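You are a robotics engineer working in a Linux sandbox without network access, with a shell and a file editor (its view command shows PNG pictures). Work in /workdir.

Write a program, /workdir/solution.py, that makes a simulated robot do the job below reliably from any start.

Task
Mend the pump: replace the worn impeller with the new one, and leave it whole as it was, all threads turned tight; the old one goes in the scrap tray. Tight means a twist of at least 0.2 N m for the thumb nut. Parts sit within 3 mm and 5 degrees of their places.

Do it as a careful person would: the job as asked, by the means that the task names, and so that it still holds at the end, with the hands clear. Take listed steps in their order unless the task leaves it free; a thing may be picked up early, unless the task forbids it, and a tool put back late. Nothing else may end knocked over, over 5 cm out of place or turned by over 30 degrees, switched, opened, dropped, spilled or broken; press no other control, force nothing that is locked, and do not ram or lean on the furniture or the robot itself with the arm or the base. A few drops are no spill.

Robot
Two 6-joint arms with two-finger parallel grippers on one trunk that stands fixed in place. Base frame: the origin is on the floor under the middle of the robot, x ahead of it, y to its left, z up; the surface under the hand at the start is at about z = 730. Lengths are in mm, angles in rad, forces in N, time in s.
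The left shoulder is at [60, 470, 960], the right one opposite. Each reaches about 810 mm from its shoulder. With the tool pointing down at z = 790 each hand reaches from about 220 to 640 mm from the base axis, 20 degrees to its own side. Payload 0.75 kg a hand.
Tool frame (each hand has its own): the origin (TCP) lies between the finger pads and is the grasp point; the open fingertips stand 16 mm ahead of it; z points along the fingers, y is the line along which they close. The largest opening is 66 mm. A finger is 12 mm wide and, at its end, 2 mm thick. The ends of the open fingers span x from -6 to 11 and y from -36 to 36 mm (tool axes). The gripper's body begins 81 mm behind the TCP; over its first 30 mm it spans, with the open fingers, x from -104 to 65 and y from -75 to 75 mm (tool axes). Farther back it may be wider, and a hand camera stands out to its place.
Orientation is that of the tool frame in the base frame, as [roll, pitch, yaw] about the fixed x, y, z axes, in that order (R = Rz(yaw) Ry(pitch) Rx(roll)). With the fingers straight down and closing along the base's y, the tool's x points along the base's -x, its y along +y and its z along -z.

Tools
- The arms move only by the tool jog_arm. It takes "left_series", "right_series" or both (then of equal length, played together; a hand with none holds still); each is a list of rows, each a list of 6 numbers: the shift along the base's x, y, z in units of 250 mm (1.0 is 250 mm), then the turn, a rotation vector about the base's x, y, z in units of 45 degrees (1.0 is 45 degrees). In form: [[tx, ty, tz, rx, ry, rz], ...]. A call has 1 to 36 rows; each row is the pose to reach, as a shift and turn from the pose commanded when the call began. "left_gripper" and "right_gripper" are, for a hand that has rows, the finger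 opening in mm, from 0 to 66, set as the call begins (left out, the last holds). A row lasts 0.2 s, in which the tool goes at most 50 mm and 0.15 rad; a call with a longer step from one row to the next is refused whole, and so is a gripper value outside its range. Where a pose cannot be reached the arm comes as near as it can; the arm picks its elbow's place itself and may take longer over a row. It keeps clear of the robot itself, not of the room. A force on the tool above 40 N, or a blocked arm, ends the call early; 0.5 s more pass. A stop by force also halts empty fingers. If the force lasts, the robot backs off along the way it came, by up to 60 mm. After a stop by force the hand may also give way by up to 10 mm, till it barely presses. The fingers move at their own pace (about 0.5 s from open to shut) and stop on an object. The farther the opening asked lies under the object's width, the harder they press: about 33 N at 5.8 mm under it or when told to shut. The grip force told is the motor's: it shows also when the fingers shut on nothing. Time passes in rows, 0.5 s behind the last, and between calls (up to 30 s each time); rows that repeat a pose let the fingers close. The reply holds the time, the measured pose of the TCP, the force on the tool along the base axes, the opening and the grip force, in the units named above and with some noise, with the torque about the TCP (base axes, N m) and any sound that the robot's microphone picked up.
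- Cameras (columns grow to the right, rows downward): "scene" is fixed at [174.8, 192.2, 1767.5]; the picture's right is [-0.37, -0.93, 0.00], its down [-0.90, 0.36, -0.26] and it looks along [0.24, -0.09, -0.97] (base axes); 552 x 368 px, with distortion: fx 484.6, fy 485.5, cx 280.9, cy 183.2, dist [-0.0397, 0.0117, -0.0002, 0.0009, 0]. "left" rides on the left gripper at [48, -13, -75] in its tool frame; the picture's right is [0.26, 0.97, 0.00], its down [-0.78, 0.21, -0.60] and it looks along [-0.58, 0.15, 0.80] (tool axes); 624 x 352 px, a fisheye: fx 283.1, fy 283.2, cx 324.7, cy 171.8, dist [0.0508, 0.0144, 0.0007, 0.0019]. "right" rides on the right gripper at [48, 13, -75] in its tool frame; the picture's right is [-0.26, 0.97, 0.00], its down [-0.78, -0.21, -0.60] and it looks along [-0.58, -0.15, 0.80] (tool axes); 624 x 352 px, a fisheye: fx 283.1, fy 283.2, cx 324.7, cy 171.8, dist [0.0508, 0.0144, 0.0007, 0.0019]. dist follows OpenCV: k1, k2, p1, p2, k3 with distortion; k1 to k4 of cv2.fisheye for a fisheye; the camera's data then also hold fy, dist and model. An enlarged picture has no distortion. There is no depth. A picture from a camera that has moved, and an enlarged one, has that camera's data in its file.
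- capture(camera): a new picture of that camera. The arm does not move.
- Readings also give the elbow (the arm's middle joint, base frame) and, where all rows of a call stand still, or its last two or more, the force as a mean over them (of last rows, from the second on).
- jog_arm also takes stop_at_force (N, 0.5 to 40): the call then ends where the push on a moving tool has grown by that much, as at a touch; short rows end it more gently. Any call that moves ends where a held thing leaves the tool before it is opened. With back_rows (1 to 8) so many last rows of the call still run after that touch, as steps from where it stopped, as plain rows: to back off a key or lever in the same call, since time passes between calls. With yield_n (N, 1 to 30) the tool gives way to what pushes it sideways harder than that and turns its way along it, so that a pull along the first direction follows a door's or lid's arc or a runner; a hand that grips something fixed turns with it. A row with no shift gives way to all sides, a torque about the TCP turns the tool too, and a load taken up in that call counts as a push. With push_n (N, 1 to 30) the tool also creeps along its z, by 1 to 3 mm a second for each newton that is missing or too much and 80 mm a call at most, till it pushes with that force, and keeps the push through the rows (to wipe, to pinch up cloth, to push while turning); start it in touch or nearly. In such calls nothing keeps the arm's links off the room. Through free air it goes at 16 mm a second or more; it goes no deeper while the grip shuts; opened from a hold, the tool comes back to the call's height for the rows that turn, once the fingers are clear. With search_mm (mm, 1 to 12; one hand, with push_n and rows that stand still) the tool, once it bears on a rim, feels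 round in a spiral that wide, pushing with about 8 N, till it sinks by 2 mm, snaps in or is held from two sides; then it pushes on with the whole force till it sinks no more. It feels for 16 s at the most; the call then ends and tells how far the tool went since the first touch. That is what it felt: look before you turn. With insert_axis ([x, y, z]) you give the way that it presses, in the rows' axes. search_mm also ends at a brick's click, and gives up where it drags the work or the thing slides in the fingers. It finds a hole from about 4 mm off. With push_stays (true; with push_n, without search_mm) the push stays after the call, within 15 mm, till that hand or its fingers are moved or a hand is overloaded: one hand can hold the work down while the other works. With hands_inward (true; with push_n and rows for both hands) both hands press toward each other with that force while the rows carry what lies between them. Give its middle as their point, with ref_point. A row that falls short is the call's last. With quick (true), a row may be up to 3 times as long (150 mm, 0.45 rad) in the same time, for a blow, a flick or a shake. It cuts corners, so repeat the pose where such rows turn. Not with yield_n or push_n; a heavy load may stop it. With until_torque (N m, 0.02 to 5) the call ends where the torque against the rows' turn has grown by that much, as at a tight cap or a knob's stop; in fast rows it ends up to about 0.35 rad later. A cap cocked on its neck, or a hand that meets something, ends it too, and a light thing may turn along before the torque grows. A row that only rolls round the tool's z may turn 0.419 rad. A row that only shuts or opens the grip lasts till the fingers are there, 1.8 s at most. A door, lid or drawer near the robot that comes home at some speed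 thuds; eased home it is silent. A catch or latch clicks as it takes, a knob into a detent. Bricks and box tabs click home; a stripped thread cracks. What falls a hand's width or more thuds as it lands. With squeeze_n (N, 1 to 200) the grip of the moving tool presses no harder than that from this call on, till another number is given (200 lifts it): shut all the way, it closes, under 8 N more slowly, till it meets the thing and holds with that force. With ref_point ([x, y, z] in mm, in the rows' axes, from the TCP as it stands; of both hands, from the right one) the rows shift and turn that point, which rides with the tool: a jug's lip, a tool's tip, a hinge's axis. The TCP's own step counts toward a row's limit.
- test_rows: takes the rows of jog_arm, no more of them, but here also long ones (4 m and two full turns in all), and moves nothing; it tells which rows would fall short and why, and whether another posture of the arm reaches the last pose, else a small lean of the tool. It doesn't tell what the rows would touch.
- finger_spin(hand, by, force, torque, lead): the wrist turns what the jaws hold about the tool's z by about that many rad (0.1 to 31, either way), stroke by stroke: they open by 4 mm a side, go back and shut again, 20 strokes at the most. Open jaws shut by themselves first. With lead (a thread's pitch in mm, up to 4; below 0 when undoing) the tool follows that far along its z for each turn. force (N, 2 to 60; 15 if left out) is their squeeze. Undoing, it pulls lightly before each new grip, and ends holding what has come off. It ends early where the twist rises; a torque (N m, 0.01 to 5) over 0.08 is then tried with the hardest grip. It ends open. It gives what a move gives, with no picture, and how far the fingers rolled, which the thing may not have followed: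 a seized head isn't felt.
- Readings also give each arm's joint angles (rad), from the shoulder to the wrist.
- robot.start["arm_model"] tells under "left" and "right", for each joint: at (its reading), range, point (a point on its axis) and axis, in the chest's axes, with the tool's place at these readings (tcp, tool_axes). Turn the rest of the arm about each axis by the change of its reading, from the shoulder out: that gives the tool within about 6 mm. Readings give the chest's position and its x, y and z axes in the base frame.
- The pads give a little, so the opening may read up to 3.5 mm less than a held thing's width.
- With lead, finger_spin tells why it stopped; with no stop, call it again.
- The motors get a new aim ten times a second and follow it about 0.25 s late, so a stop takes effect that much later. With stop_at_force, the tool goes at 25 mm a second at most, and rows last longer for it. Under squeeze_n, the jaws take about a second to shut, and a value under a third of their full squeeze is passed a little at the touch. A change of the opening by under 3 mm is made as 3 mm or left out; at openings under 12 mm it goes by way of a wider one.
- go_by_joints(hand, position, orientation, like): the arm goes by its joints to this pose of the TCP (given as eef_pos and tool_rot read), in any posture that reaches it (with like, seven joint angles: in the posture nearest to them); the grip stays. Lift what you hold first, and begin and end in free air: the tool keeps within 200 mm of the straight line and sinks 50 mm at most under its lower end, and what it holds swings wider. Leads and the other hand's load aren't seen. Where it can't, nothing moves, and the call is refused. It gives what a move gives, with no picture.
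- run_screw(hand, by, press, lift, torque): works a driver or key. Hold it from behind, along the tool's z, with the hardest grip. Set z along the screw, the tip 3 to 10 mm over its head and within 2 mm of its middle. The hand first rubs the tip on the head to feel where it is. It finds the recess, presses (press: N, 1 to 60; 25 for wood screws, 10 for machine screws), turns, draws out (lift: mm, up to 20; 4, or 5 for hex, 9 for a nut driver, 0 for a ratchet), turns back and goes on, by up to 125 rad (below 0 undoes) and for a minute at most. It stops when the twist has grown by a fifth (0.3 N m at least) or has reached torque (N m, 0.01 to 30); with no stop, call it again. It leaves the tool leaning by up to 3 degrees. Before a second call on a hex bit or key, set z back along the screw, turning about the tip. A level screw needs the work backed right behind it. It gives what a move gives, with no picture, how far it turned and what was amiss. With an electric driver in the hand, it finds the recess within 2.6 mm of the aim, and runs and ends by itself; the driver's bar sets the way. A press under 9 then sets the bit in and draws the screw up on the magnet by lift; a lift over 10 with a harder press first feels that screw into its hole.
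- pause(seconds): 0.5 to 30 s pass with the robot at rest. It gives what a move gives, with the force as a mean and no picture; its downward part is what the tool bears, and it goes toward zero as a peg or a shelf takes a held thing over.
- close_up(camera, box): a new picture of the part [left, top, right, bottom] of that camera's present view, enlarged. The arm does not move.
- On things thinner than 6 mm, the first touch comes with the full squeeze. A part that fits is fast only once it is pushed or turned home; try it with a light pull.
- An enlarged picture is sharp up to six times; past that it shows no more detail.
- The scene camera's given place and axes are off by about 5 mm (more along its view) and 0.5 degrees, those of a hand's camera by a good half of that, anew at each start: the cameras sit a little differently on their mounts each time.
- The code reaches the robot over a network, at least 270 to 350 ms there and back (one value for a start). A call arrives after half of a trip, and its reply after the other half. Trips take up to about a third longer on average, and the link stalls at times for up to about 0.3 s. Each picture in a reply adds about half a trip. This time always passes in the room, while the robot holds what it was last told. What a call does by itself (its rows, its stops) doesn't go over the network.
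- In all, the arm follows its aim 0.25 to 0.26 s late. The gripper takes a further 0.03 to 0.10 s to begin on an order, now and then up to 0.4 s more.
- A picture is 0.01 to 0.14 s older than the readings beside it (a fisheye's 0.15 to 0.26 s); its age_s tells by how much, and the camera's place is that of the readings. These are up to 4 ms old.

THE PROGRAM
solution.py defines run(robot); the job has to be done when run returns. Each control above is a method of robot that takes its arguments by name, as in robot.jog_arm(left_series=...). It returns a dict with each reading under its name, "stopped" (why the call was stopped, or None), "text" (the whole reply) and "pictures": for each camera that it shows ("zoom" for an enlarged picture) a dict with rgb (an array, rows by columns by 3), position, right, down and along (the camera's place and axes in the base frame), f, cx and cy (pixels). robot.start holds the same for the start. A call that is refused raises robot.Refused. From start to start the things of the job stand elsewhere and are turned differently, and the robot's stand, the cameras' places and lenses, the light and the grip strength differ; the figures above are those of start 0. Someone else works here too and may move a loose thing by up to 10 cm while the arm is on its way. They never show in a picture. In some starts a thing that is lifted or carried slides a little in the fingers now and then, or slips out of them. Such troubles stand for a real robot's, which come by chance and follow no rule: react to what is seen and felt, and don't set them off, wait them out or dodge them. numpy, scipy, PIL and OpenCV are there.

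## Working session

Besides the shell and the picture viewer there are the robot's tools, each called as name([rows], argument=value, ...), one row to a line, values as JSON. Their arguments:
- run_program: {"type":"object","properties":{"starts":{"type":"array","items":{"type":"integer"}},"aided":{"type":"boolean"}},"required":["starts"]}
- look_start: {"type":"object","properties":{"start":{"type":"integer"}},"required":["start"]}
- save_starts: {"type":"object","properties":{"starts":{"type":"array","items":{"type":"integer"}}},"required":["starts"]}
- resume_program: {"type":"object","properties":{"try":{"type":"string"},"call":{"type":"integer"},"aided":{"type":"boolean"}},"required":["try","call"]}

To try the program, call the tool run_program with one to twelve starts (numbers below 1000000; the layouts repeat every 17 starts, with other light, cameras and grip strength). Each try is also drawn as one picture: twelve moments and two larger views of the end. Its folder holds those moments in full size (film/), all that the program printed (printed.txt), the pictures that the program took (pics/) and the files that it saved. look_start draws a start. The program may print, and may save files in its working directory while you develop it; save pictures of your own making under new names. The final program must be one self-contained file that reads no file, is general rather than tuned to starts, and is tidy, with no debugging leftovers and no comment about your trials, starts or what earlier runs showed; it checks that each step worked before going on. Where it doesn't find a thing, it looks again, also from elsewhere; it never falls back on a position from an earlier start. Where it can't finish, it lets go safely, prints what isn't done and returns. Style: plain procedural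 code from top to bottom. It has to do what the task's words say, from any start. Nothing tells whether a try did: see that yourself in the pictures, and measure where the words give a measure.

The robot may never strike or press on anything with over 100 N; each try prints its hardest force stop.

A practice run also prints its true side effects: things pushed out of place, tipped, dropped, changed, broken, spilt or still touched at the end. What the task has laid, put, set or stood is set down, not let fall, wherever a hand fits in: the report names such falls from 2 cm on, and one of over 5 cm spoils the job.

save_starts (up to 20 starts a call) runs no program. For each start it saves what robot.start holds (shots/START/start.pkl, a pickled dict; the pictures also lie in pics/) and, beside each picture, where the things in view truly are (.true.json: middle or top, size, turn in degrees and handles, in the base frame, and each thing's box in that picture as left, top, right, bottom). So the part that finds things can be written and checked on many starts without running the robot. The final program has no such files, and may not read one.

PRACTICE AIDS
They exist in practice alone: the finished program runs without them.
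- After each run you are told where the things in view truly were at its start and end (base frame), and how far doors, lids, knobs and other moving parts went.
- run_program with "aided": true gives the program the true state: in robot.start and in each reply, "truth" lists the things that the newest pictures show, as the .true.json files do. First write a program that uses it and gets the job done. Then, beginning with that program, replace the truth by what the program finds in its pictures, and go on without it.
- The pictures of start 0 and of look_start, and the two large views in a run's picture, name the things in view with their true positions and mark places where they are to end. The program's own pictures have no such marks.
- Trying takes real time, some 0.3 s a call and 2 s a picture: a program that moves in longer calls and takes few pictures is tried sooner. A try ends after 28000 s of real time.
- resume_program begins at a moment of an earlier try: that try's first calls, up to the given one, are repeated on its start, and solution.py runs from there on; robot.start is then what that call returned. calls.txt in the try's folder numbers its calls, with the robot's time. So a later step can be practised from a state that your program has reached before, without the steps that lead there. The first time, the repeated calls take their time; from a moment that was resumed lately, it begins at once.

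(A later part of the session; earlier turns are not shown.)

```bash
cd /workdir; cat dev/edge.py dev/geo.py
```

```text
import sys; sys.path.insert(0,'/workdir/dev')
from cam import *
from scipy.spatial import ConvexHull
COL=dict(wood=(205,175,125),blue=(70,100,145),green=(45,85,68),brass=(205,155,45),grey=(180,178,180),dark=(55,53,55),
         steel=(215,215,215),dot=(150,148,142),red=(165,40,38),black=(30,30,30),white=(225,220,205),worn=(110,85,50))
def tube(x,y,r,z0,z1,col,hole=0,edges=True):
    return dict(kind='tube',xy=np.array([x,y],float),r=r,hole=hole,z=(z0,z1),col=col,edges=edges)
def prism(poly,z0,z1,col,edges=True):
    poly=np.array(poly,float); d=np.roll(poly,-1,0)-poly
    n=np.c_[d[:,1],-d[:,0]]; n/=np.linalg.norm(n,axis=1)[:,None]
    if np.sum(n*(poly-poly.mean(0)))<0: n=-n
    planes=np.vstack([np.c_[n,0*n[:,0],-(n*poly).sum(1)],[0,0,1,-z1],[0,0,-1,z0]])
    return dict(kind='prism',poly=poly,planes=planes,z=(z0,z1),col=col,edges=edges)
def box(x0,x1,y0,y1,z0,z1,col,edges=True):
    return prism([(x0,y0),(x1,y0),(x1,y1),(x0,y1)],z0,z1,col,edges)
def hull(points):
    return dict(kind='hull',planes=ConvexHull(points).equations,col=None,edges=False)
def hit(s,o,d):
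    """distance and |normal z| of first hit"""
    with np.errstate(all='ignore'):
        if s['kind']!='tube':
            den=d@s['planes'][:,:3].T; t=-(s['planes'][:,:3]@o+s['planes'][:,3])/den
            tin=np.where(den<0,t,-np.inf); tout=np.where(den>=0,t,np.inf).min(1)
            k=tin.argmax(1); tin=tin.max(1)
            return np.where((tin<tout)&(tin>0),tin,np.inf),np.abs(s['planes'][k,2])>0.9
        q=o[:2]-s['xy']; a=d[:,0]**2+d[:,1]**2; b=d[:,:2]@q
        def span(r):
            w=np.sqrt(b*b-a*(q@q-r*r)); return (-b-w)/a,(-b+w)/a
        ta,tb=(s['z'][0]-o[2])/d[:,2],(s['z'][1]-o[2])/d[:,2]
        z0,z1=np.minimum(ta,tb),np.maximum(ta,tb)
        c0,c1=span(s['r']); t=np.maximum(z0,c0); end=np.minimum(z1,c1); top=z0>=c0
        if s['hole']:
            h0,h1=span(s['hole']); inside=(t>h0)&(t<h1); t=np.where(inside,h1,t); top&=~inside
        return np.where((t<end)&(t>0),t,np.inf),top
def cast(bodies,o,d):
    best=np.full(len(d),np.inf); col=np.full((len(d),3),np.nan)
    for solids,(p,R) in bodies:
        ol,dl=(o-p)@R,d@R
        for s in solids:
            t,top=hit(s,ol,dl); m=t<best
            if m.any():
                best[m]=t[m]
                col[m]=np.nan if s['col'] is None else np.array(COL[s['col']])*np.where(top[m],1,0.6)[:,None]
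    return best,col
def outline(solids,eye,gap=3.0):
    P,T,K=[],[],[]
    def seg(a,b,k,n=None):
        a,b=np.array(a,float),np.array(b,float); L=np.linalg.norm(b-a)
        n=n or int(np.clip(round(L/gap/2)*2,2,40))
        P.append(a+(b-a)*((np.arange(n)+.5)/n)[:,None]); T.append(np.tile((b-a)/L,(n,1))); K.append(np.full(n,k))
    for k,s in enumerate(solids):
        if not s['edges']: continue
        z0,z1=s['z']
        if s['kind']=='tube':
            for r,z in [(s['r'],z1),(s['hole'],z1),(s['r'],z0)][:3 if z1-z0>.5 else 2]:
                if r:
                    n=s.get('n',4 if r<2.5 else 16 if r<7.5 else 36 if r<22 else 72); a=np.arange(n)*2*np.pi/n
                    P.append(np.c_[s['xy'][0]+r*np.cos(a),s['xy'][1]+r*np.sin(a),np.full(n,z)]); T.append(np.c_[-np.sin(a),np.cos(a),0*a]); K.append(np.full(n,k))
            v=eye[:2]-s['xy']; D=np.linalg.norm(v)
            if D>s['r']*1.05 and z1-z0>5:
                for sg in (1,-1):
                    a=np.arctan2(v[1],v[0])+sg*np.arccos(s['r']/D); xy=s['xy']+s['r']*np.array([np.cos(a),np.sin(a)])
                    seg([*xy,z0],[*xy,z1],k,5)
        else:
            for a,b in zip(s['poly'],np.roll(s['poly'],-1,0)):
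                n=s.get('n',None)
                seg([*a,z1],[*b,z1],k,n); seg([*a,z0],[*b,z0],k,n)
    return np.vstack(P),np.vstack(T),np.concatenate(K)
MIX=np.array([[.33,.33,.33],[.9,0,-.9],[-.75,1.5,-.75]])
def tone(c): return np.log(c+20.)@MIX.T
def prep(pic):
    pic['smooth']=cv2.GaussianBlur(pic['rgb'].astype(np.float32),(0,0),0.7 if 'model' in pic else 1.2)
def sample(img,uv):
    sh=uv.shape[:-1]; uv=uv.astype(np.float32).reshape(len(uv),-1,2)
    return cv2.remap(img,uv[...,0],uv[...,1],cv2.INTER_LINEAR,borderMode=cv2.BORDER_REPLICATE).reshape(*sh,3)
def visible(pic,cam,solids,pose,bodies):
    c,C=cam; p,R=pose
    P,T,K=outline(solids,(c-p)@R); idx=np.arange(len(P))
    W=P@R.T+p; uv=proj(pic,W,cam); t=proj(pic,W+0.1*T@R.T,cam)-uv
    h,w=pic['rgb'].shape[:2]
    ok=(uv>4).all(1)&(uv<[w-5,h-5]).all(1)&((W-c)@C[:,2]>5)
    P,W,uv,t,K,idx=P[ok],W[ok],uv[ok],t[ok],K[ok],idx[ok]
    n=np.c_[t[:,1],-t[:,0]]/(np.linalg.norm(t,axis=1)[:,None]+1e-9)
    off=1.5 if 'model' in pic else 3
    rays=ray_c(pic,np.vstack([uv,uv-off*n,uv+off*n]))@C.T
    dist,col=cast(bodies,c,rays); m=len(P)
    e=tone(col[2*m:])-tone(col[m:2*m]); size=np.linalg.norm(e,axis=1)
    ok=(dist[:m]>np.linalg.norm(W-c,axis=1)-3)&(size>0.3)
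    return dict(P=P[ok],n=n[ok],e=e[ok]/size[ok,None],size=size[ok],K=K[ok],idx=idx[ok])
def match(pic,uv,E,reach):
    s=np.arange(-reach-2,reach+2.01,0.5)
    prof=sample(pic['smooth'],uv[:,None]+s[None,:,None]*E['n'][:,None])
    tn=tone(prof); d=tn[:,6:]-tn[:,:-6]
    along=np.einsum('nsc,nc->ns',d,E['e']); size=np.linalg.norm(d,axis=2)+1e-6
    fit=np.clip(along,0,None)*np.clip(along/size,0,1)
    g=np.linalg.norm(prof[:,4:-2]-prof[:,2:-4],axis=2); s=s[3:-3]
    peak=(g[:,1:-1]>=g[:,:-2])&(g[:,1:-1]>g[:,2:])
    score=peak*np.tanh(fit[:,1:-1]/(0.5*E['size'][:,None]))*np.exp(-0.5*(s[1:-1]/reach)**2)
    k=score.argmax(1)+1; i=np.arange(len(k))
    a,b,c=g[i,k-1],g[i,k],g[i,k+1]
    off=s[k]+0.25*np.clip((a-c)/np.minimum(a-2*b+c,-1e-6),-1,1)
    w=score[i,k-1]; w=np.where(w>0.15,w,0)
    return uv+off[:,None]*E['n'],w
def shift_search(pic,uv,E,reach,step=1.5):
    g=np.arange(-reach,reach+.01,step); D=np.stack(np.meshgrid(g,g),-1).reshape(-1,2)
    k=np.linspace(0,len(uv)-1,min(len(uv),300)).astype(int); uv=uv[k]; n=E['n'][k]
    d=tone(sample(pic['smooth'],(uv+2*n)[:,None]+D[None]))-tone(sample(pic['smooth'],(uv-2*n)[:,None]+D[None]))
    along=np.einsum('nsc,nc->ns',d,E['e'][k]); size=np.linalg.norm(d,axis=2)+1e-6
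    sc=np.tanh(np.clip(along,0,None)*np.clip(along/size,0,1)/(0.5*E['size'][k,None])).mean(0)
    return D[sc.argmax()],sc.max()
def moved(pose,x): return pose[0]+x[:3],Rot.from_rotvec(x[3:]).as_matrix()@pose[1]
def draw(pic,cam,E,pose,tgt=None,w=None,k=2):
    im=cv2.resize(pic['rgb'],None,fx=k,fy=k,interpolation=cv2.INTER_CUBIC)
    uv=proj(pic,E['P']@pose[1].T+pose[0],cam)
    for i,u in enumerate(uv):
        good=w is not None and w[i]>0 and abs((tgt[i]-u)@E['n'][i])<1
        cv2.circle(im,tuple(np.round(((u+.5)*k-.5)*16).astype(int)),14,(0,255,0) if good else (255,0,0),-1,cv2.LINE_AA,4)
    return im
from edge import *
G=dict(px=60,py=80,pz=8,bx=48,by=68,br=5.5,bz=12,hr=56,hz=78,cr=56,sr=27,r1=7,r2=13.5,r3=20,dr=2.0,barw=12,nr=13,nh=3,boardx=-20,boardw=160,boardl=400,sz=138,cz=104,ny=66,nz=124)
def hexa(x,y,r,a0=0): return [(x+r*np.cos(a0+k*np.pi/3),y+r*np.sin(a0+k*np.pi/3)) for k in range(6)]
def fixed(g):
    S=[box(g['boardx']-g['boardw'],g['boardx']+g['boardw'],-g['boardl'],g['boardl'],-12,0,'wood'),box(-250,450,-600,600,-20,-12,'blue',False)]
    S+=[box(-g['px'],g['px'],-g['py'],g['py'],0,g['pz'],'green')]
    for a in (1,-1):
        for b in (1,-1):
            S.append(tube(a*g['bx'],b*g['by'],g['br'],g['pz'],g['bz'],'steel'))
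            S.append(box(a*45,a*68,b*80.5,b*88,0,12,None,False)); S.append(box(a*60.5,a*68,b*64,b*88,0,12,None,False))
    S+=[tube(0,0,50,8,78,'green',edges=False),box(-68,-30,-27,27,18,62,None,False),box(30,82,-44,-16,74,102,None,False),tube(0,0,g['hr'],g['hz'],100,'green',48),box(-12,12,50,78,84,100,'green',False),box(-12,12,-78,-50,84,100,'green',False)]
    return S
def top(g):
    S=[tube(0,0,g['cr'],100,g['cz'],'grey'),box(-12,12,50,78,100,104,'grey',False),box(-12,12,-78,-50,100,104,'grey',False),tube(0,0,g['sr'],108,g['sz'],'dark'),box(-g['barw'],g['barw'],-78,78,104,108,'dark')]
    S.append(tube(0,0,g['dr'],g['sz'],g['sz']+.1,'dot'))
    for r,n,a0 in ((g['r1'],6,30),(g['r2'],12,0),(g['r3'],18,10)):
        for k in range(n):
            a=np.radians(a0+360*k/n); S.append(tube(r*np.cos(a),r*np.sin(a),g['dr'],g['sz'],g['sz']+.1,'dot'))
    for b in (1,-1): S.append(tube(0,b*g['ny'],g['nr'],108,g['nz'],'brass',g['nh']))
    return S
def fingers(width):
    S=[]
    for s in (1,-1):
        y=width/2
        S.append(hull([(x,s*yy,z) for x,yy,z in [(-9,y-2,19),(14,y-2,19),(-9,y+6,19),(14,y+6,19),(-22,y-2,-70),(24,y-2,-70),(-22,y+48,-55),(24,y+48,-55),(-22,y+48,-80),(24,y+48,-80)]]))
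    return S
def fit_cam(pic,cam,solids,pose,others,coarse=30):
    for reach in ([0,6,3,2] if coarse else [4,2]):
        bodies=[(solids,pose)]+[(s,(cam[0]+cam[1]@p,cam[1]@R)) for s,(p,R) in others]
        E=visible(pic,cam,solids,pose,bodies); W=E['P']@pose[1].T+pose[0]; uv=proj(pic,W,cam)
        if reach==0:
            D,sc=shift_search(pic,uv,E,coarse); tgt,w=match(pic,uv+D,E,6); reach=8
        else: tgt,w=match(pic,uv,E,reach)
        for it in range(8):
            f=lambda x:((proj(pic,W,moved(cam,x))-tgt)*E['n']).sum(1)
            r=f(np.zeros(6)); J=np.array([(f(h)-r)/h.max() for h in np.diag([.01]*3+[1e-4]*3)]).T
            sg=max(0.4,reach*2*0.55**it); ww=w/(1+(r/sg)**2)**2
            x=np.linalg.solve(J.T@(J*ww[:,None])+np.diag([1e-3]*3+[10]*3),-J.T@(ww*r)); cam=moved(cam,x)
    r=((proj(pic,W,cam)-tgt)*E['n']).sum(1)
    return cam,E,tgt,w,np.mean((w>0)&(abs(r)<1))
def finger_edges(pic,cam,w):
    P,T,I=[],[],[]
    for s in (1,-1):
        for a,b,n in [((9.24,2.86,13.4),(17.24,20.06,-26.6),14),((-1.63,0.15,13.4),(-17.1,4.45,-29.6),14),((7.3,0,15.4),(0.6,0,15.4),8)]:
            a,b=[np.array([v[0],s*(w/2+v[1]),v[2]]) for v in (a,b)]
            P.append(np.linspace(a,b,n)); T.append(np.tile(b-a,(n,1))); I.append(np.tile([3,s*(w/2+4),0],(n,1)))
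    P,T,I=np.vstack(P),np.vstack(T),np.vstack(I)
    uv=proj(pic,P,cam); t=proj(pic,P+T*.01,cam)-uv
    n=np.c_[t[:,1],-t[:,0]]/np.linalg.norm(t,axis=1)[:,None]
    n*=np.sign(((uv-proj(pic,I,cam))*n).sum(1))[:,None]
    return dict(P=P,n=n,e=np.tile([1.,0,0],(len(P),1)),size=np.full(len(P),1.))
def fit_mount(pics,cam0):
    x=np.zeros(6); SG=np.array([2.5,2.5,2.5,.004,.004,.004])
    for reach in (14,6,3,2):
        M=[]
        for pic,w in pics:
            c=moved(cam0,x); E=finger_edges(pic,c,w); uv=proj(pic,E['P'],c)
            if reach==14: uv=uv+shift_search(pic,uv,E,14)[0]
            M.append((E,)+match(pic,uv,E,min(reach,8)))
        f=lambda x:np.concatenate([((proj(pic,E['P'],moved(cam0,x))-t)*E['n']).sum(1) for (pic,_),(E,t,_) in zip(pics,M)])
        w=np.concatenate([m[2] for m in M])
        for it in range(8):
            r=f(x); J=np.array([(f(x+h)-r)/h.max() for h in np.diag([.01]*3+[1e-4]*3)]).T
            sg=max(0.5,reach*2*0.55**it); ww=w/(1+(r/sg)**2)**2/len(pics)/.25
            x=x+np.linalg.solve(J.T@(J*ww[:,None])+np.diag(SG**-2),-J.T@(ww*r)-x/SG**2)
    return x,np.mean((w>0)&(abs(f(x))<1))
```

```bash
cd /workdir; cat dev/lib1.py dev/e6.py
```

```text
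DEAD=np.array([1.5,22,4,3,7,2])*1e-3
def settle(h,qt,tol=0.7,n=5,grip=None,verbose=False,**kw):
    A=S.arm[h]; pt,Rt=A.fk(qt)
    for i in range(n):
        q=qm(h); e=qt-q
        p,R=rd(h)
        if i and np.linalg.norm(p-pt)<tol and np.linalg.norm(rv(R@Rt.T))<0.008: break
        c=qcmd(h)
        want=qt+S.bias[h]+DEAD*np.sign(e)
        c=np.where(abs(e)>0.0012,want,c)
        r=jmove(h,c,grip=grip,**kw); grip=None
        if r['stopped']: return r
        q2=qm(h); d=q2-q
        mv=abs(d)>0.002
        lead=qcmd(h)-q2
        S.bias[h]=np.where(mv,lead-DEAD*np.sign(d),np.clip(S.bias[h],lead-DEAD,lead+DEAD))
        if verbose: print('   settle',i,rd(h)[0]-pt,(q2-qt)*1e3,S.bias[h]*1e3)
    return S.last
def anchor(h):
    q=qm(h); p,R=S.arm[h].fk(q+S.bias[h])
    rec('gbj',S.robot.go_by_joints(hand=h,position=[float(x) for x in p],orientation=[float(x) for x in Rot.from_matrix(R).as_euler('xyz')]))
    S.cmd[h]=(p,R)
def look(h,solids,pose,coarse=20):
    r=cap(h); pic=dict(r['pictures'][h]); prep(pic); c0=campose(pic)
    tp,tR=rd(h)
    rel=S.rel[h]
    guess=(c0[0]+S.dp[h]+(S.dR[h]-np.eye(3))@(c0[0]-tp),S.dR[h]@c0[1])
    cam,E,tgt,w,q=fit_cam(pic,guess,solids,pose,[(fingers(S.last[h+'_grip_width']),rel)],coarse)
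    S.dp[h]=cam[0]+cam[1]@rel[0]-tp; S.dR[h]=cam[1]@c0[1].T
    print('look',len(w),round(q,2),'true',tp+S.dp[h],'dp',S.dp[h],'dR',np.degrees(rv(S.dR[h])))
    return r
def go(h,p,yaw,tilt=0,**kw):
    q=qfor(h,np.array(p,float)-S.dp[h],yaw,tilt)
    q=S.arm[h].ik(np.array(p,float)-S.dp[h],S.dR[h].T@down(yaw,tilt),q)
    return settle(h,q,**kw)
def line(h,p,yaw,tilt=0,**kw):
    a=rd(h)[0]+S.dp[h]; p=np.array(p,float); n=int(np.linalg.norm(p-a)/60)+1
    for k in range(1,n): go(h,a+(p-a)*k/n,yaw,tilt,n=1,hold=0)
    return go(h,p,yaw,tilt,**kw)
def grip(h,w,n=5,**kw):
    return play(h,[S.cmd[h]]*n,grip=w,**kw)
def init2(robot):
    init(robot); S.bias={h:np.array([0,0,-14,3,5,0])*1e-3 for h in S.cmd}; S.dp={h:np.zeros(3) for h in S.cmd}; S.dR={h:np.eye(3) for h in S.cmd}; S.rel={}
    for h in S.cmd:
        c0=campose(robot.start['pictures'][h]); tp,tR=rd(h); S.rel[h]=((tp-c0[0])@c0[1],c0[1].T@tR)
def tr(r,*names):
    for t in r['truth']:
        if t['name'] in names and 'centre' in t: print('   truth',t['name'],t['centre'],t['size'],t['yaw'],t['tilt'])
def said(r):
    print('   SAID',r['stopped'],{k:v for k,v in r.items() if k not in('text','truth','pictures','stopped') and not k.startswith(('right_','chest','left_e','left_t','left_j'))})
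    x=[l for l in r['text'].split('\n') if l.split(':')[0] not in r]
    if x: print('   TEXT',x)
def roll(h,ang,pre=0,grip=None,step=0.41,rise=0,**kw):
    c,C=S.cmd[h]; n=int(np.ceil(abs(ang)/step)); z=C[:,2]
    rows=[[0.]*6]*pre+[[float(x) for x in np.r_[0,0,rise*k/n/250,z*ang*k/n/(np.pi/4)]] for k in range(1,n+1)]
    a={h+'_series':rows}
    if grip is not None: a[h+'_gripper']=grip
    r=S.robot.jog_arm(**a,**kw); S.cmd[h]=(c+[0,0,rise],Rot.from_rotvec(z*ang).as_matrix()@C); rec('roll',r)
    if r['stopped']: print('  STOP',r['stopped'])
    return r
def qr(h): return np.array(S.last[h+'_joint angles'])[J6]
def run(robot):
  try:
    init2(robot)
    for h in ('left','right'):
        S.bias[h]=np.zeros(6); anchor(h)
    for h,s in (('right',-1),('left',1)):
      for r,z,tilt in [(300,900,0),(400,960,0),(490,900,0),(570,900,0),(610,890,12),(560,800,0),(450,800,0),(340,800,0)]:
        q=qfor(h,np.array([60+r,s*470,z]),0,tilt)
        jmove(h,q-0.03,hold=0)
        for sg in (1,-1):
            jmove(h,q+sg*0.02,hold=0); jmove(h,q+sg*0.03,tag='lead')
            LOG[-1]['lead']=(h,sg,qm(h),qcmd(h)-qm(h))
      jmove(h,qfor(h,np.array([400,s*470,900]),0))
    c=truth(robot.start,'pump cover')[0]['centre']; h='left'
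    p=np.array([c[0]-50,c[1]+200,800.]); jmove(h,qfor(h,p+[0,0,100],-30),grip=0); jmove(h,qfor(h,p-[0,0,25],-30))
    for k in range(12):
        r=jog(h,(0,0,-4),hold=2); show(h); print('    ',r.get('left_mean force'))
        if r['stopped'] or r['left_ft_force'][2]>25: break
    jog(h,(0,0,50))
    r=jog(h,(0,0,-50),step=4,stop_at_force=5); show(h); said(r)
  finally: dump()
```

View /workdir/start0/pics/000_scene.png

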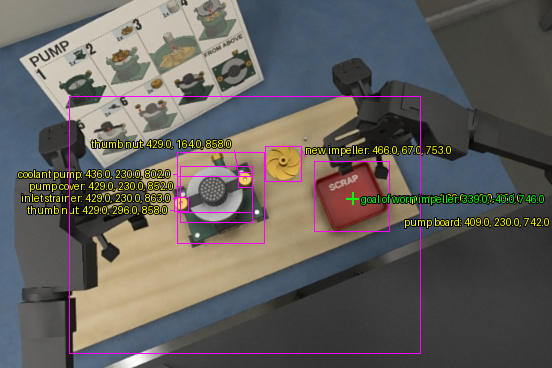

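View /workdir/dev/v.png

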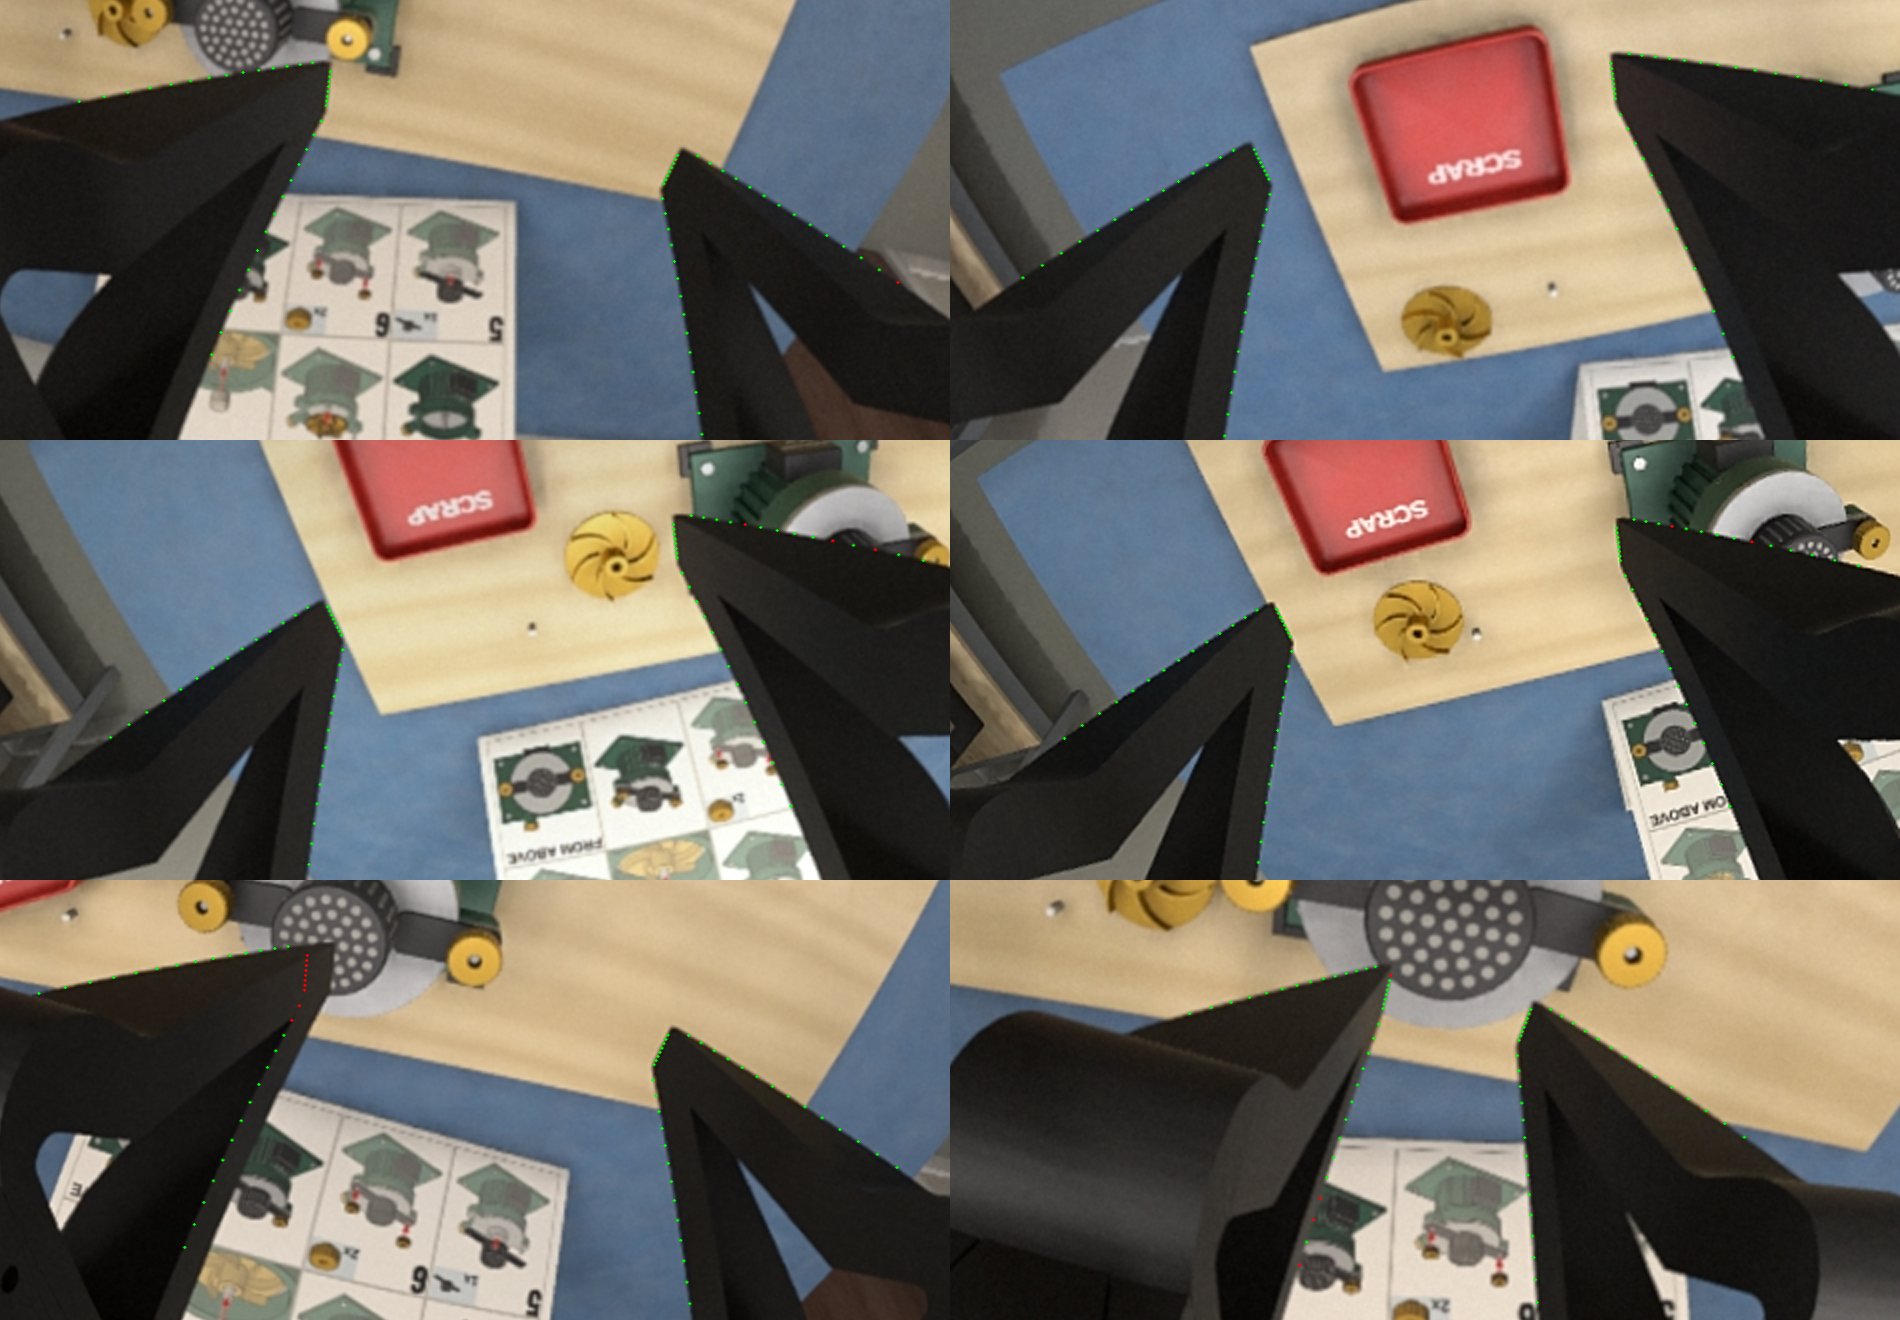

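```bash
cd /workdir; rm -f dev/fit1.pkl; cat dev/a6.py dev/ba.py dev/e5.py dev/e4.py; ls runs/007_start2 runs/007_start2/pics runs/006_start0/pics; cat shots/0/pics/*scene.true.json | head -c 2500
```

```text
import pickle,sys; sys.path.insert(0,'dev')
from geo import *
from scipy.optimize import least_squares
def flines(g,w):
    xn,xf,yi,yo,z,sxn,syo,sxf,syi=g
    P,T,ins=[],[],[]
    for s in (1,-1):
        for a,b,n in [((xn+sxn*2,yo+syo*2,z-2),(xn+sxn*42,yo+syo*42,z-42),14),((xf+sxf*2,yi+syi*2,z-2),(xf+sxf*45,yi+syi*45,z-45),14),((xn-1.5,yi,z),(xf+1.5,yi,z),8)]:
            a,b=[np.array([v[0],s*(w/2+v[1]),v[2]]) for v in (a,b)]
            P.append(np.linspace(a,b,n)); T.append(np.tile(b-a,(n,1))); ins.append(np.tile([3,s*(w/2+4),z-15],(n,1)))
    return np.vstack(P),np.vstack(T),np.vstack(ins)
def fE(pic,cam,g,w):
    P,T,I=flines(g,w); uv=proj(pic,P,cam); t=proj(pic,P+T*.01,cam)-uv
    n=np.c_[t[:,1],-t[:,0]]/np.linalg.norm(t,axis=1)[:,None]
    n*=np.sign(((uv-proj(pic,I,cam))*n).sum(1))[:,None]
    return dict(P=P,n=n,e=np.tile([1.,0,0],(len(P),1)),size=np.full(len(P),1.))
g=np.array([7,-2.5,0.3,1.5,16,.26,.41,-.33,.11])
D=[]
for s in range(17):
    d=pickle.load(open(f'shots/{s}/start.pkl','rb'))
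    for h in ('left','right'):
        pic=d['pictures'][h]; prep(pic); c,C=campose(pic); tp,tR=np.array(d[h+'_eef_pos']),Rot.from_euler('xyz',d[h+'_tool_rot']).as_matrix()
        cam=((c-tp)@tR,tR.T@C); D.append([pic,cam,np.zeros(6),66.])
        if s<3: print(s,h,cam[0],cam[1][:,2],pic['f'],pic['cx'],pic['cy'],pic['dist'],pic['rgb'].shape)
L=pickle.load(open('runs/005_start0/log.pkl','rb')); k=0
for l in L:
    if 'left_grip_width' in l: last=l
    if l['tag']=='fing':
        pic=l['pictures']['left']; prep(pic); D.append([pic,D[0][1],D[0][2],last['left_grip_width']])
N=34; own=lambda i:i if i<N else 0
X=np.zeros((N,6)); SG=np.array([2,2,2,.004,.004,.004])
for reach in (14,6,3,2,2):
    M=[]
    for i,(pic,cam,_,w) in enumerate(D):
        c=moved(cam,X[own(i)]); E=fE(pic,c,g,w); uv=proj(pic,E['P'],c)
        if reach==14: uv=uv+shift_search(pic,uv,E,12)[0]
        M.append((E,)+match(pic,uv,E,min(reach,8)))
    def f(v):
        g=v[:9]; X=v[9:].reshape(N,6); r=[]
        for i,((pic,cam,_,w),(E,tgt,ww)) in enumerate(zip(D,M)):
            e=((proj(pic,flines(g,w)[0],moved(cam,X[own(i)]))-tgt)*E['n']).sum(1)*np.sqrt(ww)/.5
            r.append(np.sign(e)*np.sqrt(np.log1p(e*e/reach)*reach))
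        return np.concatenate(r+[(X/SG).ravel(),[(g[3]-1.5)*3]])
    sp=np.zeros((len(f(np.r_[g,X.ravel()])),9+6*N)); sp[:,:9]=1
    for i in range(len(D)): sp[72*i:72*i+72,9+6*own(i):15+6*own(i)]=1
    sp[72*len(D):72*len(D)+6*N,9:]=np.eye(6*N)
    r=least_squares(f,np.r_[g,X.ravel()],jac_sparsity=sp,x_scale=np.r_[[1]*5,[.02]*4,np.tile(SG,N)],max_nfev=15); g=r.x[:9]; X=r.x[9:].reshape(N,6); print(reach,np.round(g,3),r.cost)
print(np.c_[X[:,:3],np.degrees(X[:,3:])][:10]); print(X.mean(0),X[:,:3].std(0),np.degrees(X[:,3:]).std(0))
ims=[]
for i in (0,5,9,13,28,35):
    pic,cam,_,w=D[i]; E,tgt,ww=M[i]; ims.append(draw(pic,moved(cam,X[own(i)]),E,(np.zeros(3),np.eye(3)),tgt,ww)[120:560,150:1100])
cv2.imwrite('dev/v.png',np.vstack([np.hstack(ims[i:i+2]) for i in (0,2,4)])[:,:,::-1])
import pickle,sys; sys.path.insert(0,'dev')
from geo import *
import edge
ALL=pickle.load(open('dev/fit2.pkl','rb'))
G.update(nb=113,barz=108,barw=11,sr=27,srt=26)
def top(g):
    S=[tube(0,0,g['cr'],100,g['cz'],'grey'),box(-12,12,50,78,100,104,None,False),box(-12,12,-78,-50,100,104,None,False),tube(0,0,g['sr'],108,g['sz']-1.5,'dark'),tube(0,0,g['sr']-1.5,108,g['sz'],'dark',edges=False),box(-g['barw'],g['barw'],-70,70,104,g['barz'],'dark')]
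    S[-1]['n']=20
    S.append(tube(0,0,g['dr'],g['sz'],g['sz']+.1,'dot'))
    for r,n,a0 in ((g['r1'],6,30),(g['r2'],12,0),(g['r3'],18,10)):
        for k in range(n):
            a=np.radians(a0+360*k/n); S.append(tube(r*np.cos(a),r*np.sin(a),g['dr'],g['sz'],g['sz']+.1,'dot')); S[-1]['n']=4
    for b in (1,-1): S.append(tube(0,b*g['ny'],g['nr'],g['nb'],g['nz'],'brass',g['nh']))
    return S
keys=[k for k in G if k not in('ny','nz','boardl','srt')]
PO={'004_start0':(429,230),'007_start2':(529,130),'007_start4':(429,130),'007_start9':(379,80),'007_start16':(429,80)}
V=[[pic,cam,rel,(np.array([*PO[run],742.]),np.eye(3))] for run,pic,cam,rel in ALL]
def model(g):
    S=fixed(g)+top(g)
    for s in S:
        if s['kind']=='prism' and 'n' not in s: s['n']=30
    return S
for rnd,reach in enumerate((4,3,2,2)):
    SO=model(G); H=np.zeros((len(keys),)*2); b=np.zeros(len(keys)); keep=[]; qs=[]
    PS=[model({**G,k:G[k]+.01}) for k in keys]
    for v in V:
        pic,cam,rel,pose=v
        E=visible(pic,cam,SO,pose,[(SO,pose),(fingers(66),(cam[0]+cam[1]@rel[0],cam[1]@rel[1]))])
        ok=E['size']>0.55; E={k:x[ok] for k,x in E.items()}
        W=E['P']+pose[0]; uv=proj(pic,W,cam); tgt,w=match(pic,uv,E,reach)
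        f=lambda W,c:((proj(pic,W,c)-tgt)*E['n']).sum(1)
        r=f(W,cam); Jc=np.array([(f(W,moved(cam,h))-r)/h.max() for h in np.diag([.01]*3+[1e-4]*3)]).T
        P0=outline(SO,cam[0]-pose[0])[0][E['idx']]
        Jg=np.array([(f(outline(S,cam[0]-pose[0])[0][E['idx']]+pose[0],cam)-r)/.01 for S in PS]).T
        ww=w/(1+(r/(reach*.5))**2)**2; qs.append(np.mean((w>0)&(abs(r)<.7)))
        Hc=np.linalg.inv(Jc.T@(Jc*ww[:,None])); B=Jg.T@(Jc*ww[:,None])
        H+=Jg.T@(Jg*ww[:,None])-B@Hc@B.T; b+=Jg.T@(ww*r)-B@Hc@Jc.T@(ww*r); keep.append((Hc,B,Jc.T@(ww*r)))
    x=-np.linalg.solve(H+np.eye(len(keys)),b)
    for k,d in zip(keys,x): G[k]+=d
    for v,(Hc,B,g) in zip(V,keep): v[1]=moved(v[1],-Hc@(g+B.T@x))
    print(np.mean(qs),{k:round(float(G[k]),2) for k in keys})
def run(robot):
  try:
    init2(robot)
    c=truth(robot.start,'pump cover')[0]['centre']; P=np.array([c[0],c[1],742.])
    h='left'; A=S.arm[h]; sh=A.pt[1]; az=np.degrees(np.arctan2(P[1]-sh[1],P[0]-sh[0])); u=np.array([np.cos(np.radians(az)),np.sin(np.radians(az)),0])
    for back,side,z,yaw,tilt in [(90,0,260,0,5),(40,0,190,0,5),(40,0,190,80,0),(40,0,190,-80,0),(140,0,190,0,25),(100,130,200,-60,0),(130,200,100,-70,0)]:
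        p=P-back*u+side*np.array([-u[1],u[0],0])+[0,0,z]
        jmove(h,qfor(h,p,az+yaw,tilt)); cap(h)
    qa=qfor(h,P-130*u+200*np.array([-u[1],u[0],0])+[0,0,100],az); pa,Ra=A.fk(qa); jmove(h,qa)
    def pr(t): print(t,S.last['t'],np.round((qm(h)-qa)*1e3).astype(int),rd(h)[0]-pa)
    e=[float(x) for x in Rot.from_matrix(Ra).as_euler('xyz')]
    for i in range(4):
        jog(h,(0,0,30),hold=0); jog(h,(0,0,-30),step=15,hold=1); pr('jog')
    for i in range(4):
        jog(h,(0,0,30),hold=0); jog(h,(0,0,-30),step=4,hold=1); pr('slow')
    for i in range(4):
        jog(h,(0,0,30),hold=0); rec('gbj',robot.go_by_joints(hand=h,position=[float(x) for x in pa],orientation=e)); S.cmd[h]=(pa,Ra); pr('gbj')
  finally: dump()
def run(robot):
  try:
    init2(robot)
    P=np.array([429,230,742.]); pose=(P,np.eye(3)); SO=fixed(G)+top(G)
    h='left'
    go(h,P+(0,66,170),0,n=2,grip=38); look(h,SO,pose)
    q0=qr(h); p0=rd(h)[0]
    def pr(t): print(t,S.last['t'],np.round((qr(h)-q0)*1e3).astype(int),rd(h)[0]-p0)
    for i in range(5): play(h,[S.cmd[h]]); pr('zero1')
    for i in range(3): play(h,[S.cmd[h]]*5); pr('zero5')
    for i in range(3): rec('p',robot.pause(seconds=0.5)); pr('pause')
    for i in range(8): jog(h,(0,0.5,0),hold=0); pr('y.5')
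    for i in range(8): jog(h,(0,0.01,0),hold=0); pr('y.01')
    c=S.cmd[h]
    for i in range(4):
        rec('gbj',robot.go_by_joints(hand=h,position=[float(x) for x in c[0]],orientation=[float(x) for x in Rot.from_matrix(c[1]).as_euler('xyz')])); pr('gbj')
    go(h,P+(0,66,140),0,n=2); look(h,SO,pose)
    go(h,P+(0,66,127),0,n=3); show(h)
    r=roll(h,qr(h)[5]+2.85); print(qr(h)); show(h)
    for i in range(5):
        r=roll(h,-5.7,pre=3,grip=21); print('undo',qr(h)); show(h); said(r)
        tr(cap(h),'thumb nut')
        r=roll(h,5.7,pre=2,grip=34); print('back',qr(h)); show(h)
  finally: dump()
runs/006_start0/pics:
000_left.json
000_left.png
000_right.json
000_right.png
000_scene.json
000_scene.png
003_left.json
003_left.png
044_left.json
044_left.png
052_left.json
052_left.png
056_left.json
056_left.png
060_left.json
060_left.png
065_left.json
065_left.png
069_left.json
069_left.png

runs/007_start2:
calls.txt
film
film.png
log.pkl
pics
printed.txt
solution.py

runs/007_start2/pics:
000_left.json
000_left.png
000_right.json
000_right.png
000_scene.json
000_scene.png
002_left.json
002_left.png
005_left.json
005_left.png
007_left.json
007_left.png
011_left.json
011_left.png
014_left.json
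014_left.png
016_left.json
016_left.png
019_left.json
019_left.png
{"time_s": 0.0, "things": [{"name": "new impeller", "centre": [466.0, 67.0, 753.0], "size": [80.0, 80.0, 22.0], "yaw": -152.0, "tilt": 0, "foot_top_z": [742.0, 764.0], "box": [265, 146, 301, 181]}, {"name": "pump cover", "centre": [429.0, 230.0, 852.0], "size": [156.0, 112.0, 24.0], "yaw": -90.0, "tilt": 0, "foot_top_z": [840.0, 864.0], "box": [180, 166, 252, 222]}, {"name": "inlet strainer", "centre": [429.0, 230.0, 863.0], "size": [156.0, 54.0, 34.0], "yaw": -90.0, "tilt": 0, "foot_top_z": [846.0, 880.0], "box": [177, 176, 252, 212]}, {"name": "thumb nut", "centre": [429.0, 296.0, 858.0], "size": [26.0, 26.0, 16.0], "yaw": -90.0, "tilt": 0, "foot_top_z": [850.0, 866.0], "box": [174, 197, 188, 211]}, {"name": "thumb nut", "centre": [429.0, 164.0, 858.0], "size": [26.0, 26.0, 16.0], "yaw": -90.0, "tilt": 0, "foot_top_z": [850.0, 866.0], "box": [238, 172, 252, 187]}, {"name": "scrap tray", "top": [339.0, -40.0, 746.0], "size": [124.0, 114.0], "yaw": -90.0}, {"name": "scrap tray", "centre": [339.0, -40.0, 754.0], "size": [130.0, 120.0, 25.0], "yaw": -90.0, "tilt": 0, "foot_top_z": [742.0, 767.0], "box": [314, 161, 389, 231]}, {"name": "coolant pump", "centre": [436.0, 230.0, 802.0], "size": [160.0, 146.0, 120.0], "yaw": -90.0, "tilt": 0, "foot_top_z": [742.0, 862.0], "box": [177, 152, 264, 243]}, {"name": "pump board", "centre": [409.0, 230.0, 742.0], "size": [800.0, 320.0, 24.0], "yaw": -90.0, "tilt": 0, "foot_top_z": [730.0, 754.0], "box": [69, 96, 420, 353]}]}
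```

View /workdir/dev/v2.png

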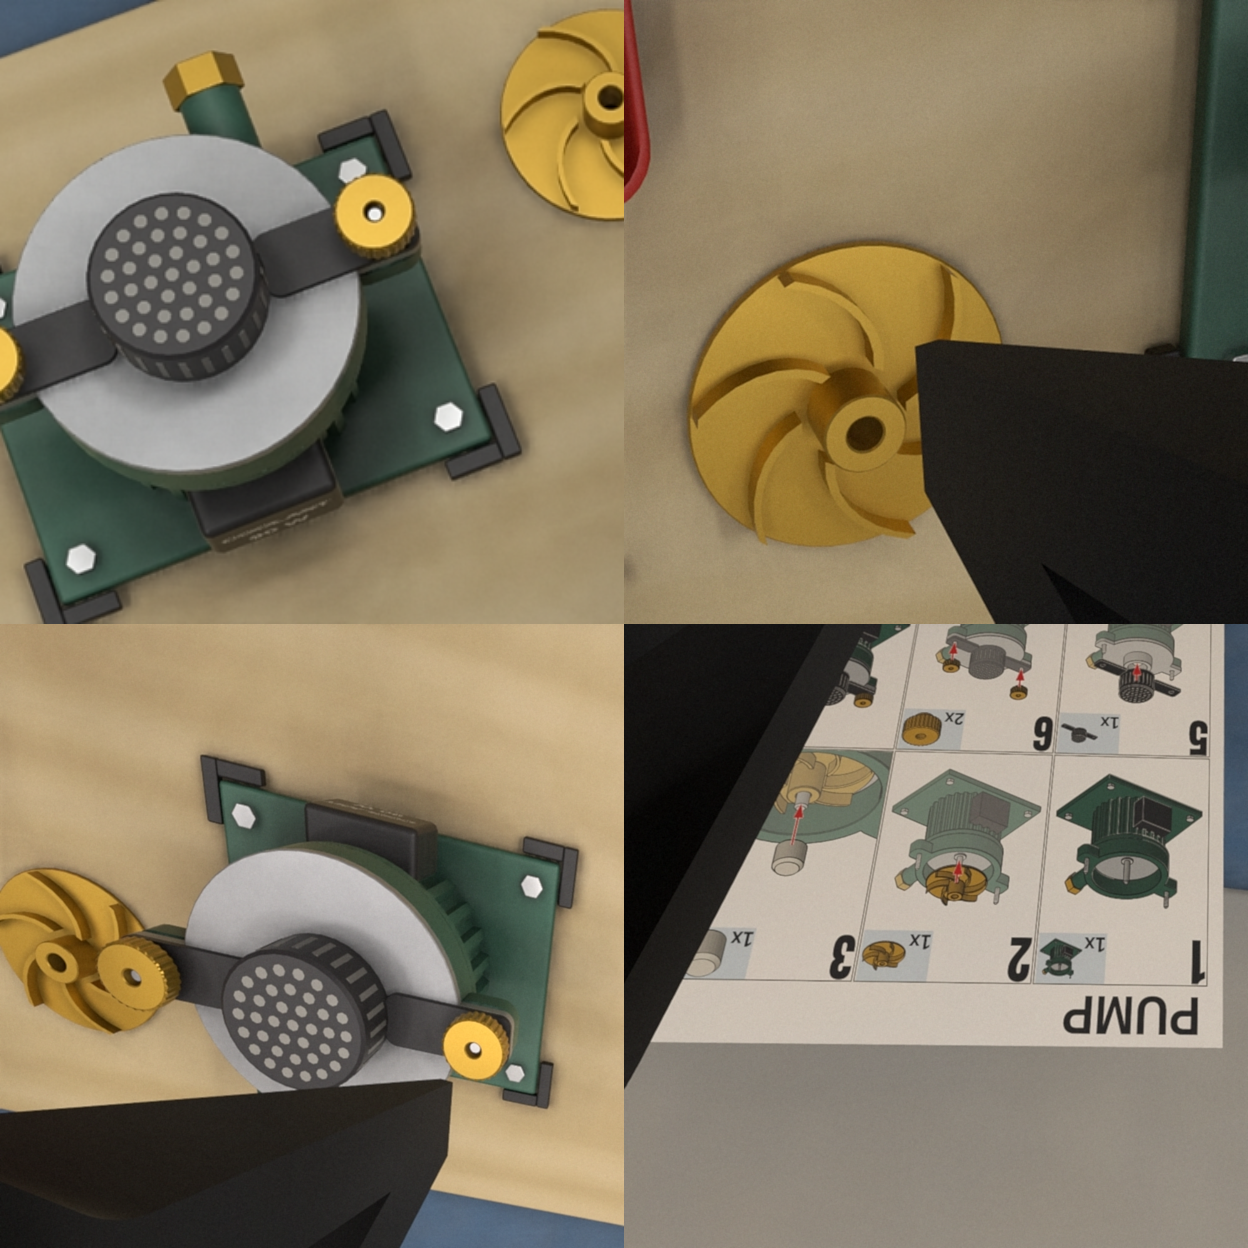

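```bash
cd /workdir; ls runs/002_start0/pics runs/003_start0/pics; cat runs/006_start0/printed.txt | tail -40 | cut -c1-260; cat runs/006_start0/calls.txt | tail -20 | cut -c1-200
```

```text
runs/002_start0/pics:
000_left.json
000_left.png
000_right.json
000_right.png
000_scene.json
000_scene.png
001_zoom.json
001_zoom.png
002_zoom.json
002_zoom.png
003_zoom.json
003_zoom.png
004_zoom.json
004_zoom.png
005_zoom.json
005_zoom.png
006_zoom.json
006_zoom.png
007_zoom.json
007_zoom.png
008_zoom.json
008_zoom.png

runs/003_start0/pics:
000_left.json
000_left.png
000_right.json
000_right.png
000_scene.json
000_scene.png
004_left.json
004_left.png
009_left.json
009_left.png
014_left.json
014_left.png
019_left.json
019_left.png
023_left.json
023_left.png
029_left.json
029_left.png
034_left.json
034_left.png
039_left.json
039_left.png
043_left.json
043_left.png
049_left.json
049_left.png
054_left.json
054_left.png
059_left.json
059_left.png
064_left.json
064_left.png
068_left.json
068_left.png
 t 48.8 pos [428.9 294.  866. ] cmd-pos [1.75 0.36 0.56] cmd-rot [-0.15  0.46 -0.14]  F [-2.8, 0.9, 4.4] T [-0.14, -0.17, 0.05] w 38.3 0.3
[ 0.42  0.35  1.77  0.    1.01 -2.81]
 t 51.5 pos [439.5 299.2 866.2] cmd-pos [-8.85 -4.84  0.36] cmd-rot [-0.14  1.5  -3.23]  F [17.5, -3.8, -0.6] T [0.07, -0.11, 0.43] w 38.3 0.9
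  STOP stopped in row 14 (left hand): the held thing left the tool; the commanded pose is now the measured one
undo [0.46 0.34 1.79 0.04 1.08 1.16]
 t 55.6 pos [411.3 286.3 862.9] cmd-pos [19.35  8.06  3.66] cmd-rot [ 4.39 -2.46 96.97]  F [-5.0, 1.8, 8.8] T [-0.08, -0.11, 0.02] w 19.5 0.0
   SAID stopped in row 14 (left hand): the held thing left the tool; the commanded pose is now the measured one {'t': 55.6, 'left_ft_force': [-5.0, 1.8, 8.8], 'left_grip_width': 19.5, 'left_grip_force': 0.0, "left joints allow a turn about the tool's z of": [4
   truth thumb nut [430.0, 295.0, 858.0] [26.0, 26.0, 16.0] 52.0 0
   truth thumb nut [429.0, 163.0, 858.0] [26.0, 26.0, 16.0] -91.0 0
back [ 0.43  0.3   1.83  0.    0.96 -3.03]
 t 59.8 pos [431.5 297.6 871.3] cmd-pos [-0.85 -3.24 -4.74] cmd-rot [ 0.73  3.7  10.17]  F [18.9, 5.6, 5.8] T [0.13, -0.32, 0.32] w 31.7 0.0
  STOP stopped in row 15 (left hand): the held thing left the tool; the commanded pose is now the measured one
undo [0.47 0.33 1.79 0.06 1.06 1.5 ]
 t 64.2 pos [412.1 278.3 867. ] cmd-pos [18.55 16.06 -0.44] cmd-rot [ 4.09 -0.8  77.32]  F [0.1, -1.1, 0.4] T [-0.01, -0.05, 0.0] w 21.1 0.6
   SAID stopped in row 15 (left hand): the held thing left the tool; the commanded pose is now the measured one {'t': 64.2, 'left_ft_force': [0.1, -1.1, 0.4], 'left_grip_width': 21.1, 'left_grip_force': 0.6, "left joints allow a turn about the tool's z of": [4
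   truth thumb nut [426.0, 292.0, 858.0] [26.0, 26.0, 16.0] 8.0 0
   truth thumb nut [427.0, 160.0, 858.0] [26.0, 26.0, 16.0] -90.0 0
back [ 0.47  0.31  1.83 -0.01  0.99 -3.04]
 t 68.6 pos [418.1 287.7 866.6] cmd-pos [12.55  6.66 -0.04] cmd-rot [-0.52  1.55 13.39]  F [3.1, 8.5, 2.3] T [-0.05, -0.15, 0.23] w 35.3 4.6
undo [0.45 0.31 1.82 0.01 1.01 2.6 ]
 t 73.3 pos [422.4 295.3 868.9] cmd-pos [ 8.25 -0.94 -2.34] cmd-rot [ 0.29  0.88 14.29]  F [8.5, 11.8, 8.5] T [0.14, 0.06, 0.08] w 24.8 18.9
   SAID None {'t': 73.3, 'left_ft_force': [8.5, 11.8, 8.5], 'left_grip_width': 24.8, 'left_grip_force': 18.9, "left joints allow a turn about the tool's z of": [5.585, -0.349]}
   truth thumb nut [425.0, 292.0, 859.0] [26.0, 26.0, 16.0] -134.0 0
   truth thumb nut [426.0, 160.0, 858.0] [26.0, 26.0, 16.0] -90.0 0
back [ 0.48  0.31  1.83 -0.02  1.   -3.03]
 t 78.5 pos [419.4 286.6 866.7] cmd-pos [11.25  7.76 -0.14] cmd-rot [-0.88  1.76 13.39]  F [8.3, 4.9, 5.4] T [0.13, -0.03, 0.1] w 36.0 4.3
undo [0.45 0.31 1.82 0.02 0.98 2.6 ]
 t 83.0 pos [425.9 288.2 869.5] cmd-pos [ 4.75  6.16 -2.94] cmd-rot [ 1.26  2.4  14.74]  F [20.3, 2.3, 4.4] T [0.08, -0.09, 0.03] w 24.4 19.4
   SAID None {'t': 83.0, 'left_ft_force': [20.3, 2.3, 4.4], 'left_grip_width': 24.4, 'left_grip_force': 19.4, "left joints allow a turn about the tool's z of": [5.585, -0.349]}
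   truth thumb nut [425.0, 292.0, 859.0] [26.0, 26.0, 16.0] -108.0 0
   truth thumb nut [426.0, 160.0, 858.0] [26.0, 26.0, 16.0] -90.0 0
back [ 0.48  0.31  1.83 -0.01  1.   -3.03]
 t 88.6 pos [418.7 286.9 866.6] cmd-pos [11.95  7.46 -0.04] cmd-rot [-0.66  1.47 13.16]  F [5.8, 7.2, 4.1] T [0.08, -0.08, 0.14] w 35.6 4.0
undo [0.45 0.31 1.82 0.01 1.   2.61]
 t 93.2 pos [424.5 290.7 868.4] cmd-pos [ 6.15  3.66 -1.84] cmd-rot [ 0.67  1.59 14.17]  F [16.8, 5.9, 4.7] T [0.12, 0.09, 0.02] w 24.8 19.6
   SAID None {'t': 93.2, 'left_ft_force': [16.8, 5.9, 4.7], 'left_grip_width': 24.8, 'left_grip_force': 19.6, "left joints allow a turn about the tool's z of": [5.585, -0.349]}
   truth thumb nut [425.0, 291.0, 859.0] [26.0, 26.0, 16.0] -105.0 0
   truth thumb nut [426.0, 159.0, 858.0] [26.0, 26.0, 16.0] -90.0 0
back [ 0.48  0.31  1.83 -0.01  0.99 -3.03]
 t 99.2 pos [419.1 286.5 866.5] cmd-pos [11.55  7.86  0.06] cmd-rot [-0.7   1.77 13.27]  F [8.4, 5.3, 6.8] T [0.16, 0.04, 0.1] w 35.6 3.9
37 44.4 s capture
38 46.2 s jog_arm
39 47.5 s jog_arm
40 48.8 s jog_arm
41 51.5 s jog_arm
42 55.6 s jog_arm
43 56.0 s capture
44 59.8 s jog_arm
45 64.2 s jog_arm
46 64.6 s capture
47 68.6 s jog_arm
48 73.3 s jog_arm
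49 73.6 s capture
50 78.5 s jog_arm
51 83.0 s jog_arm
52 83.3 s capture
53 88.6 s jog_arm
54 93.2 s jog_arm
55 93.5 s capture
56 99.2 s jog_arm
```

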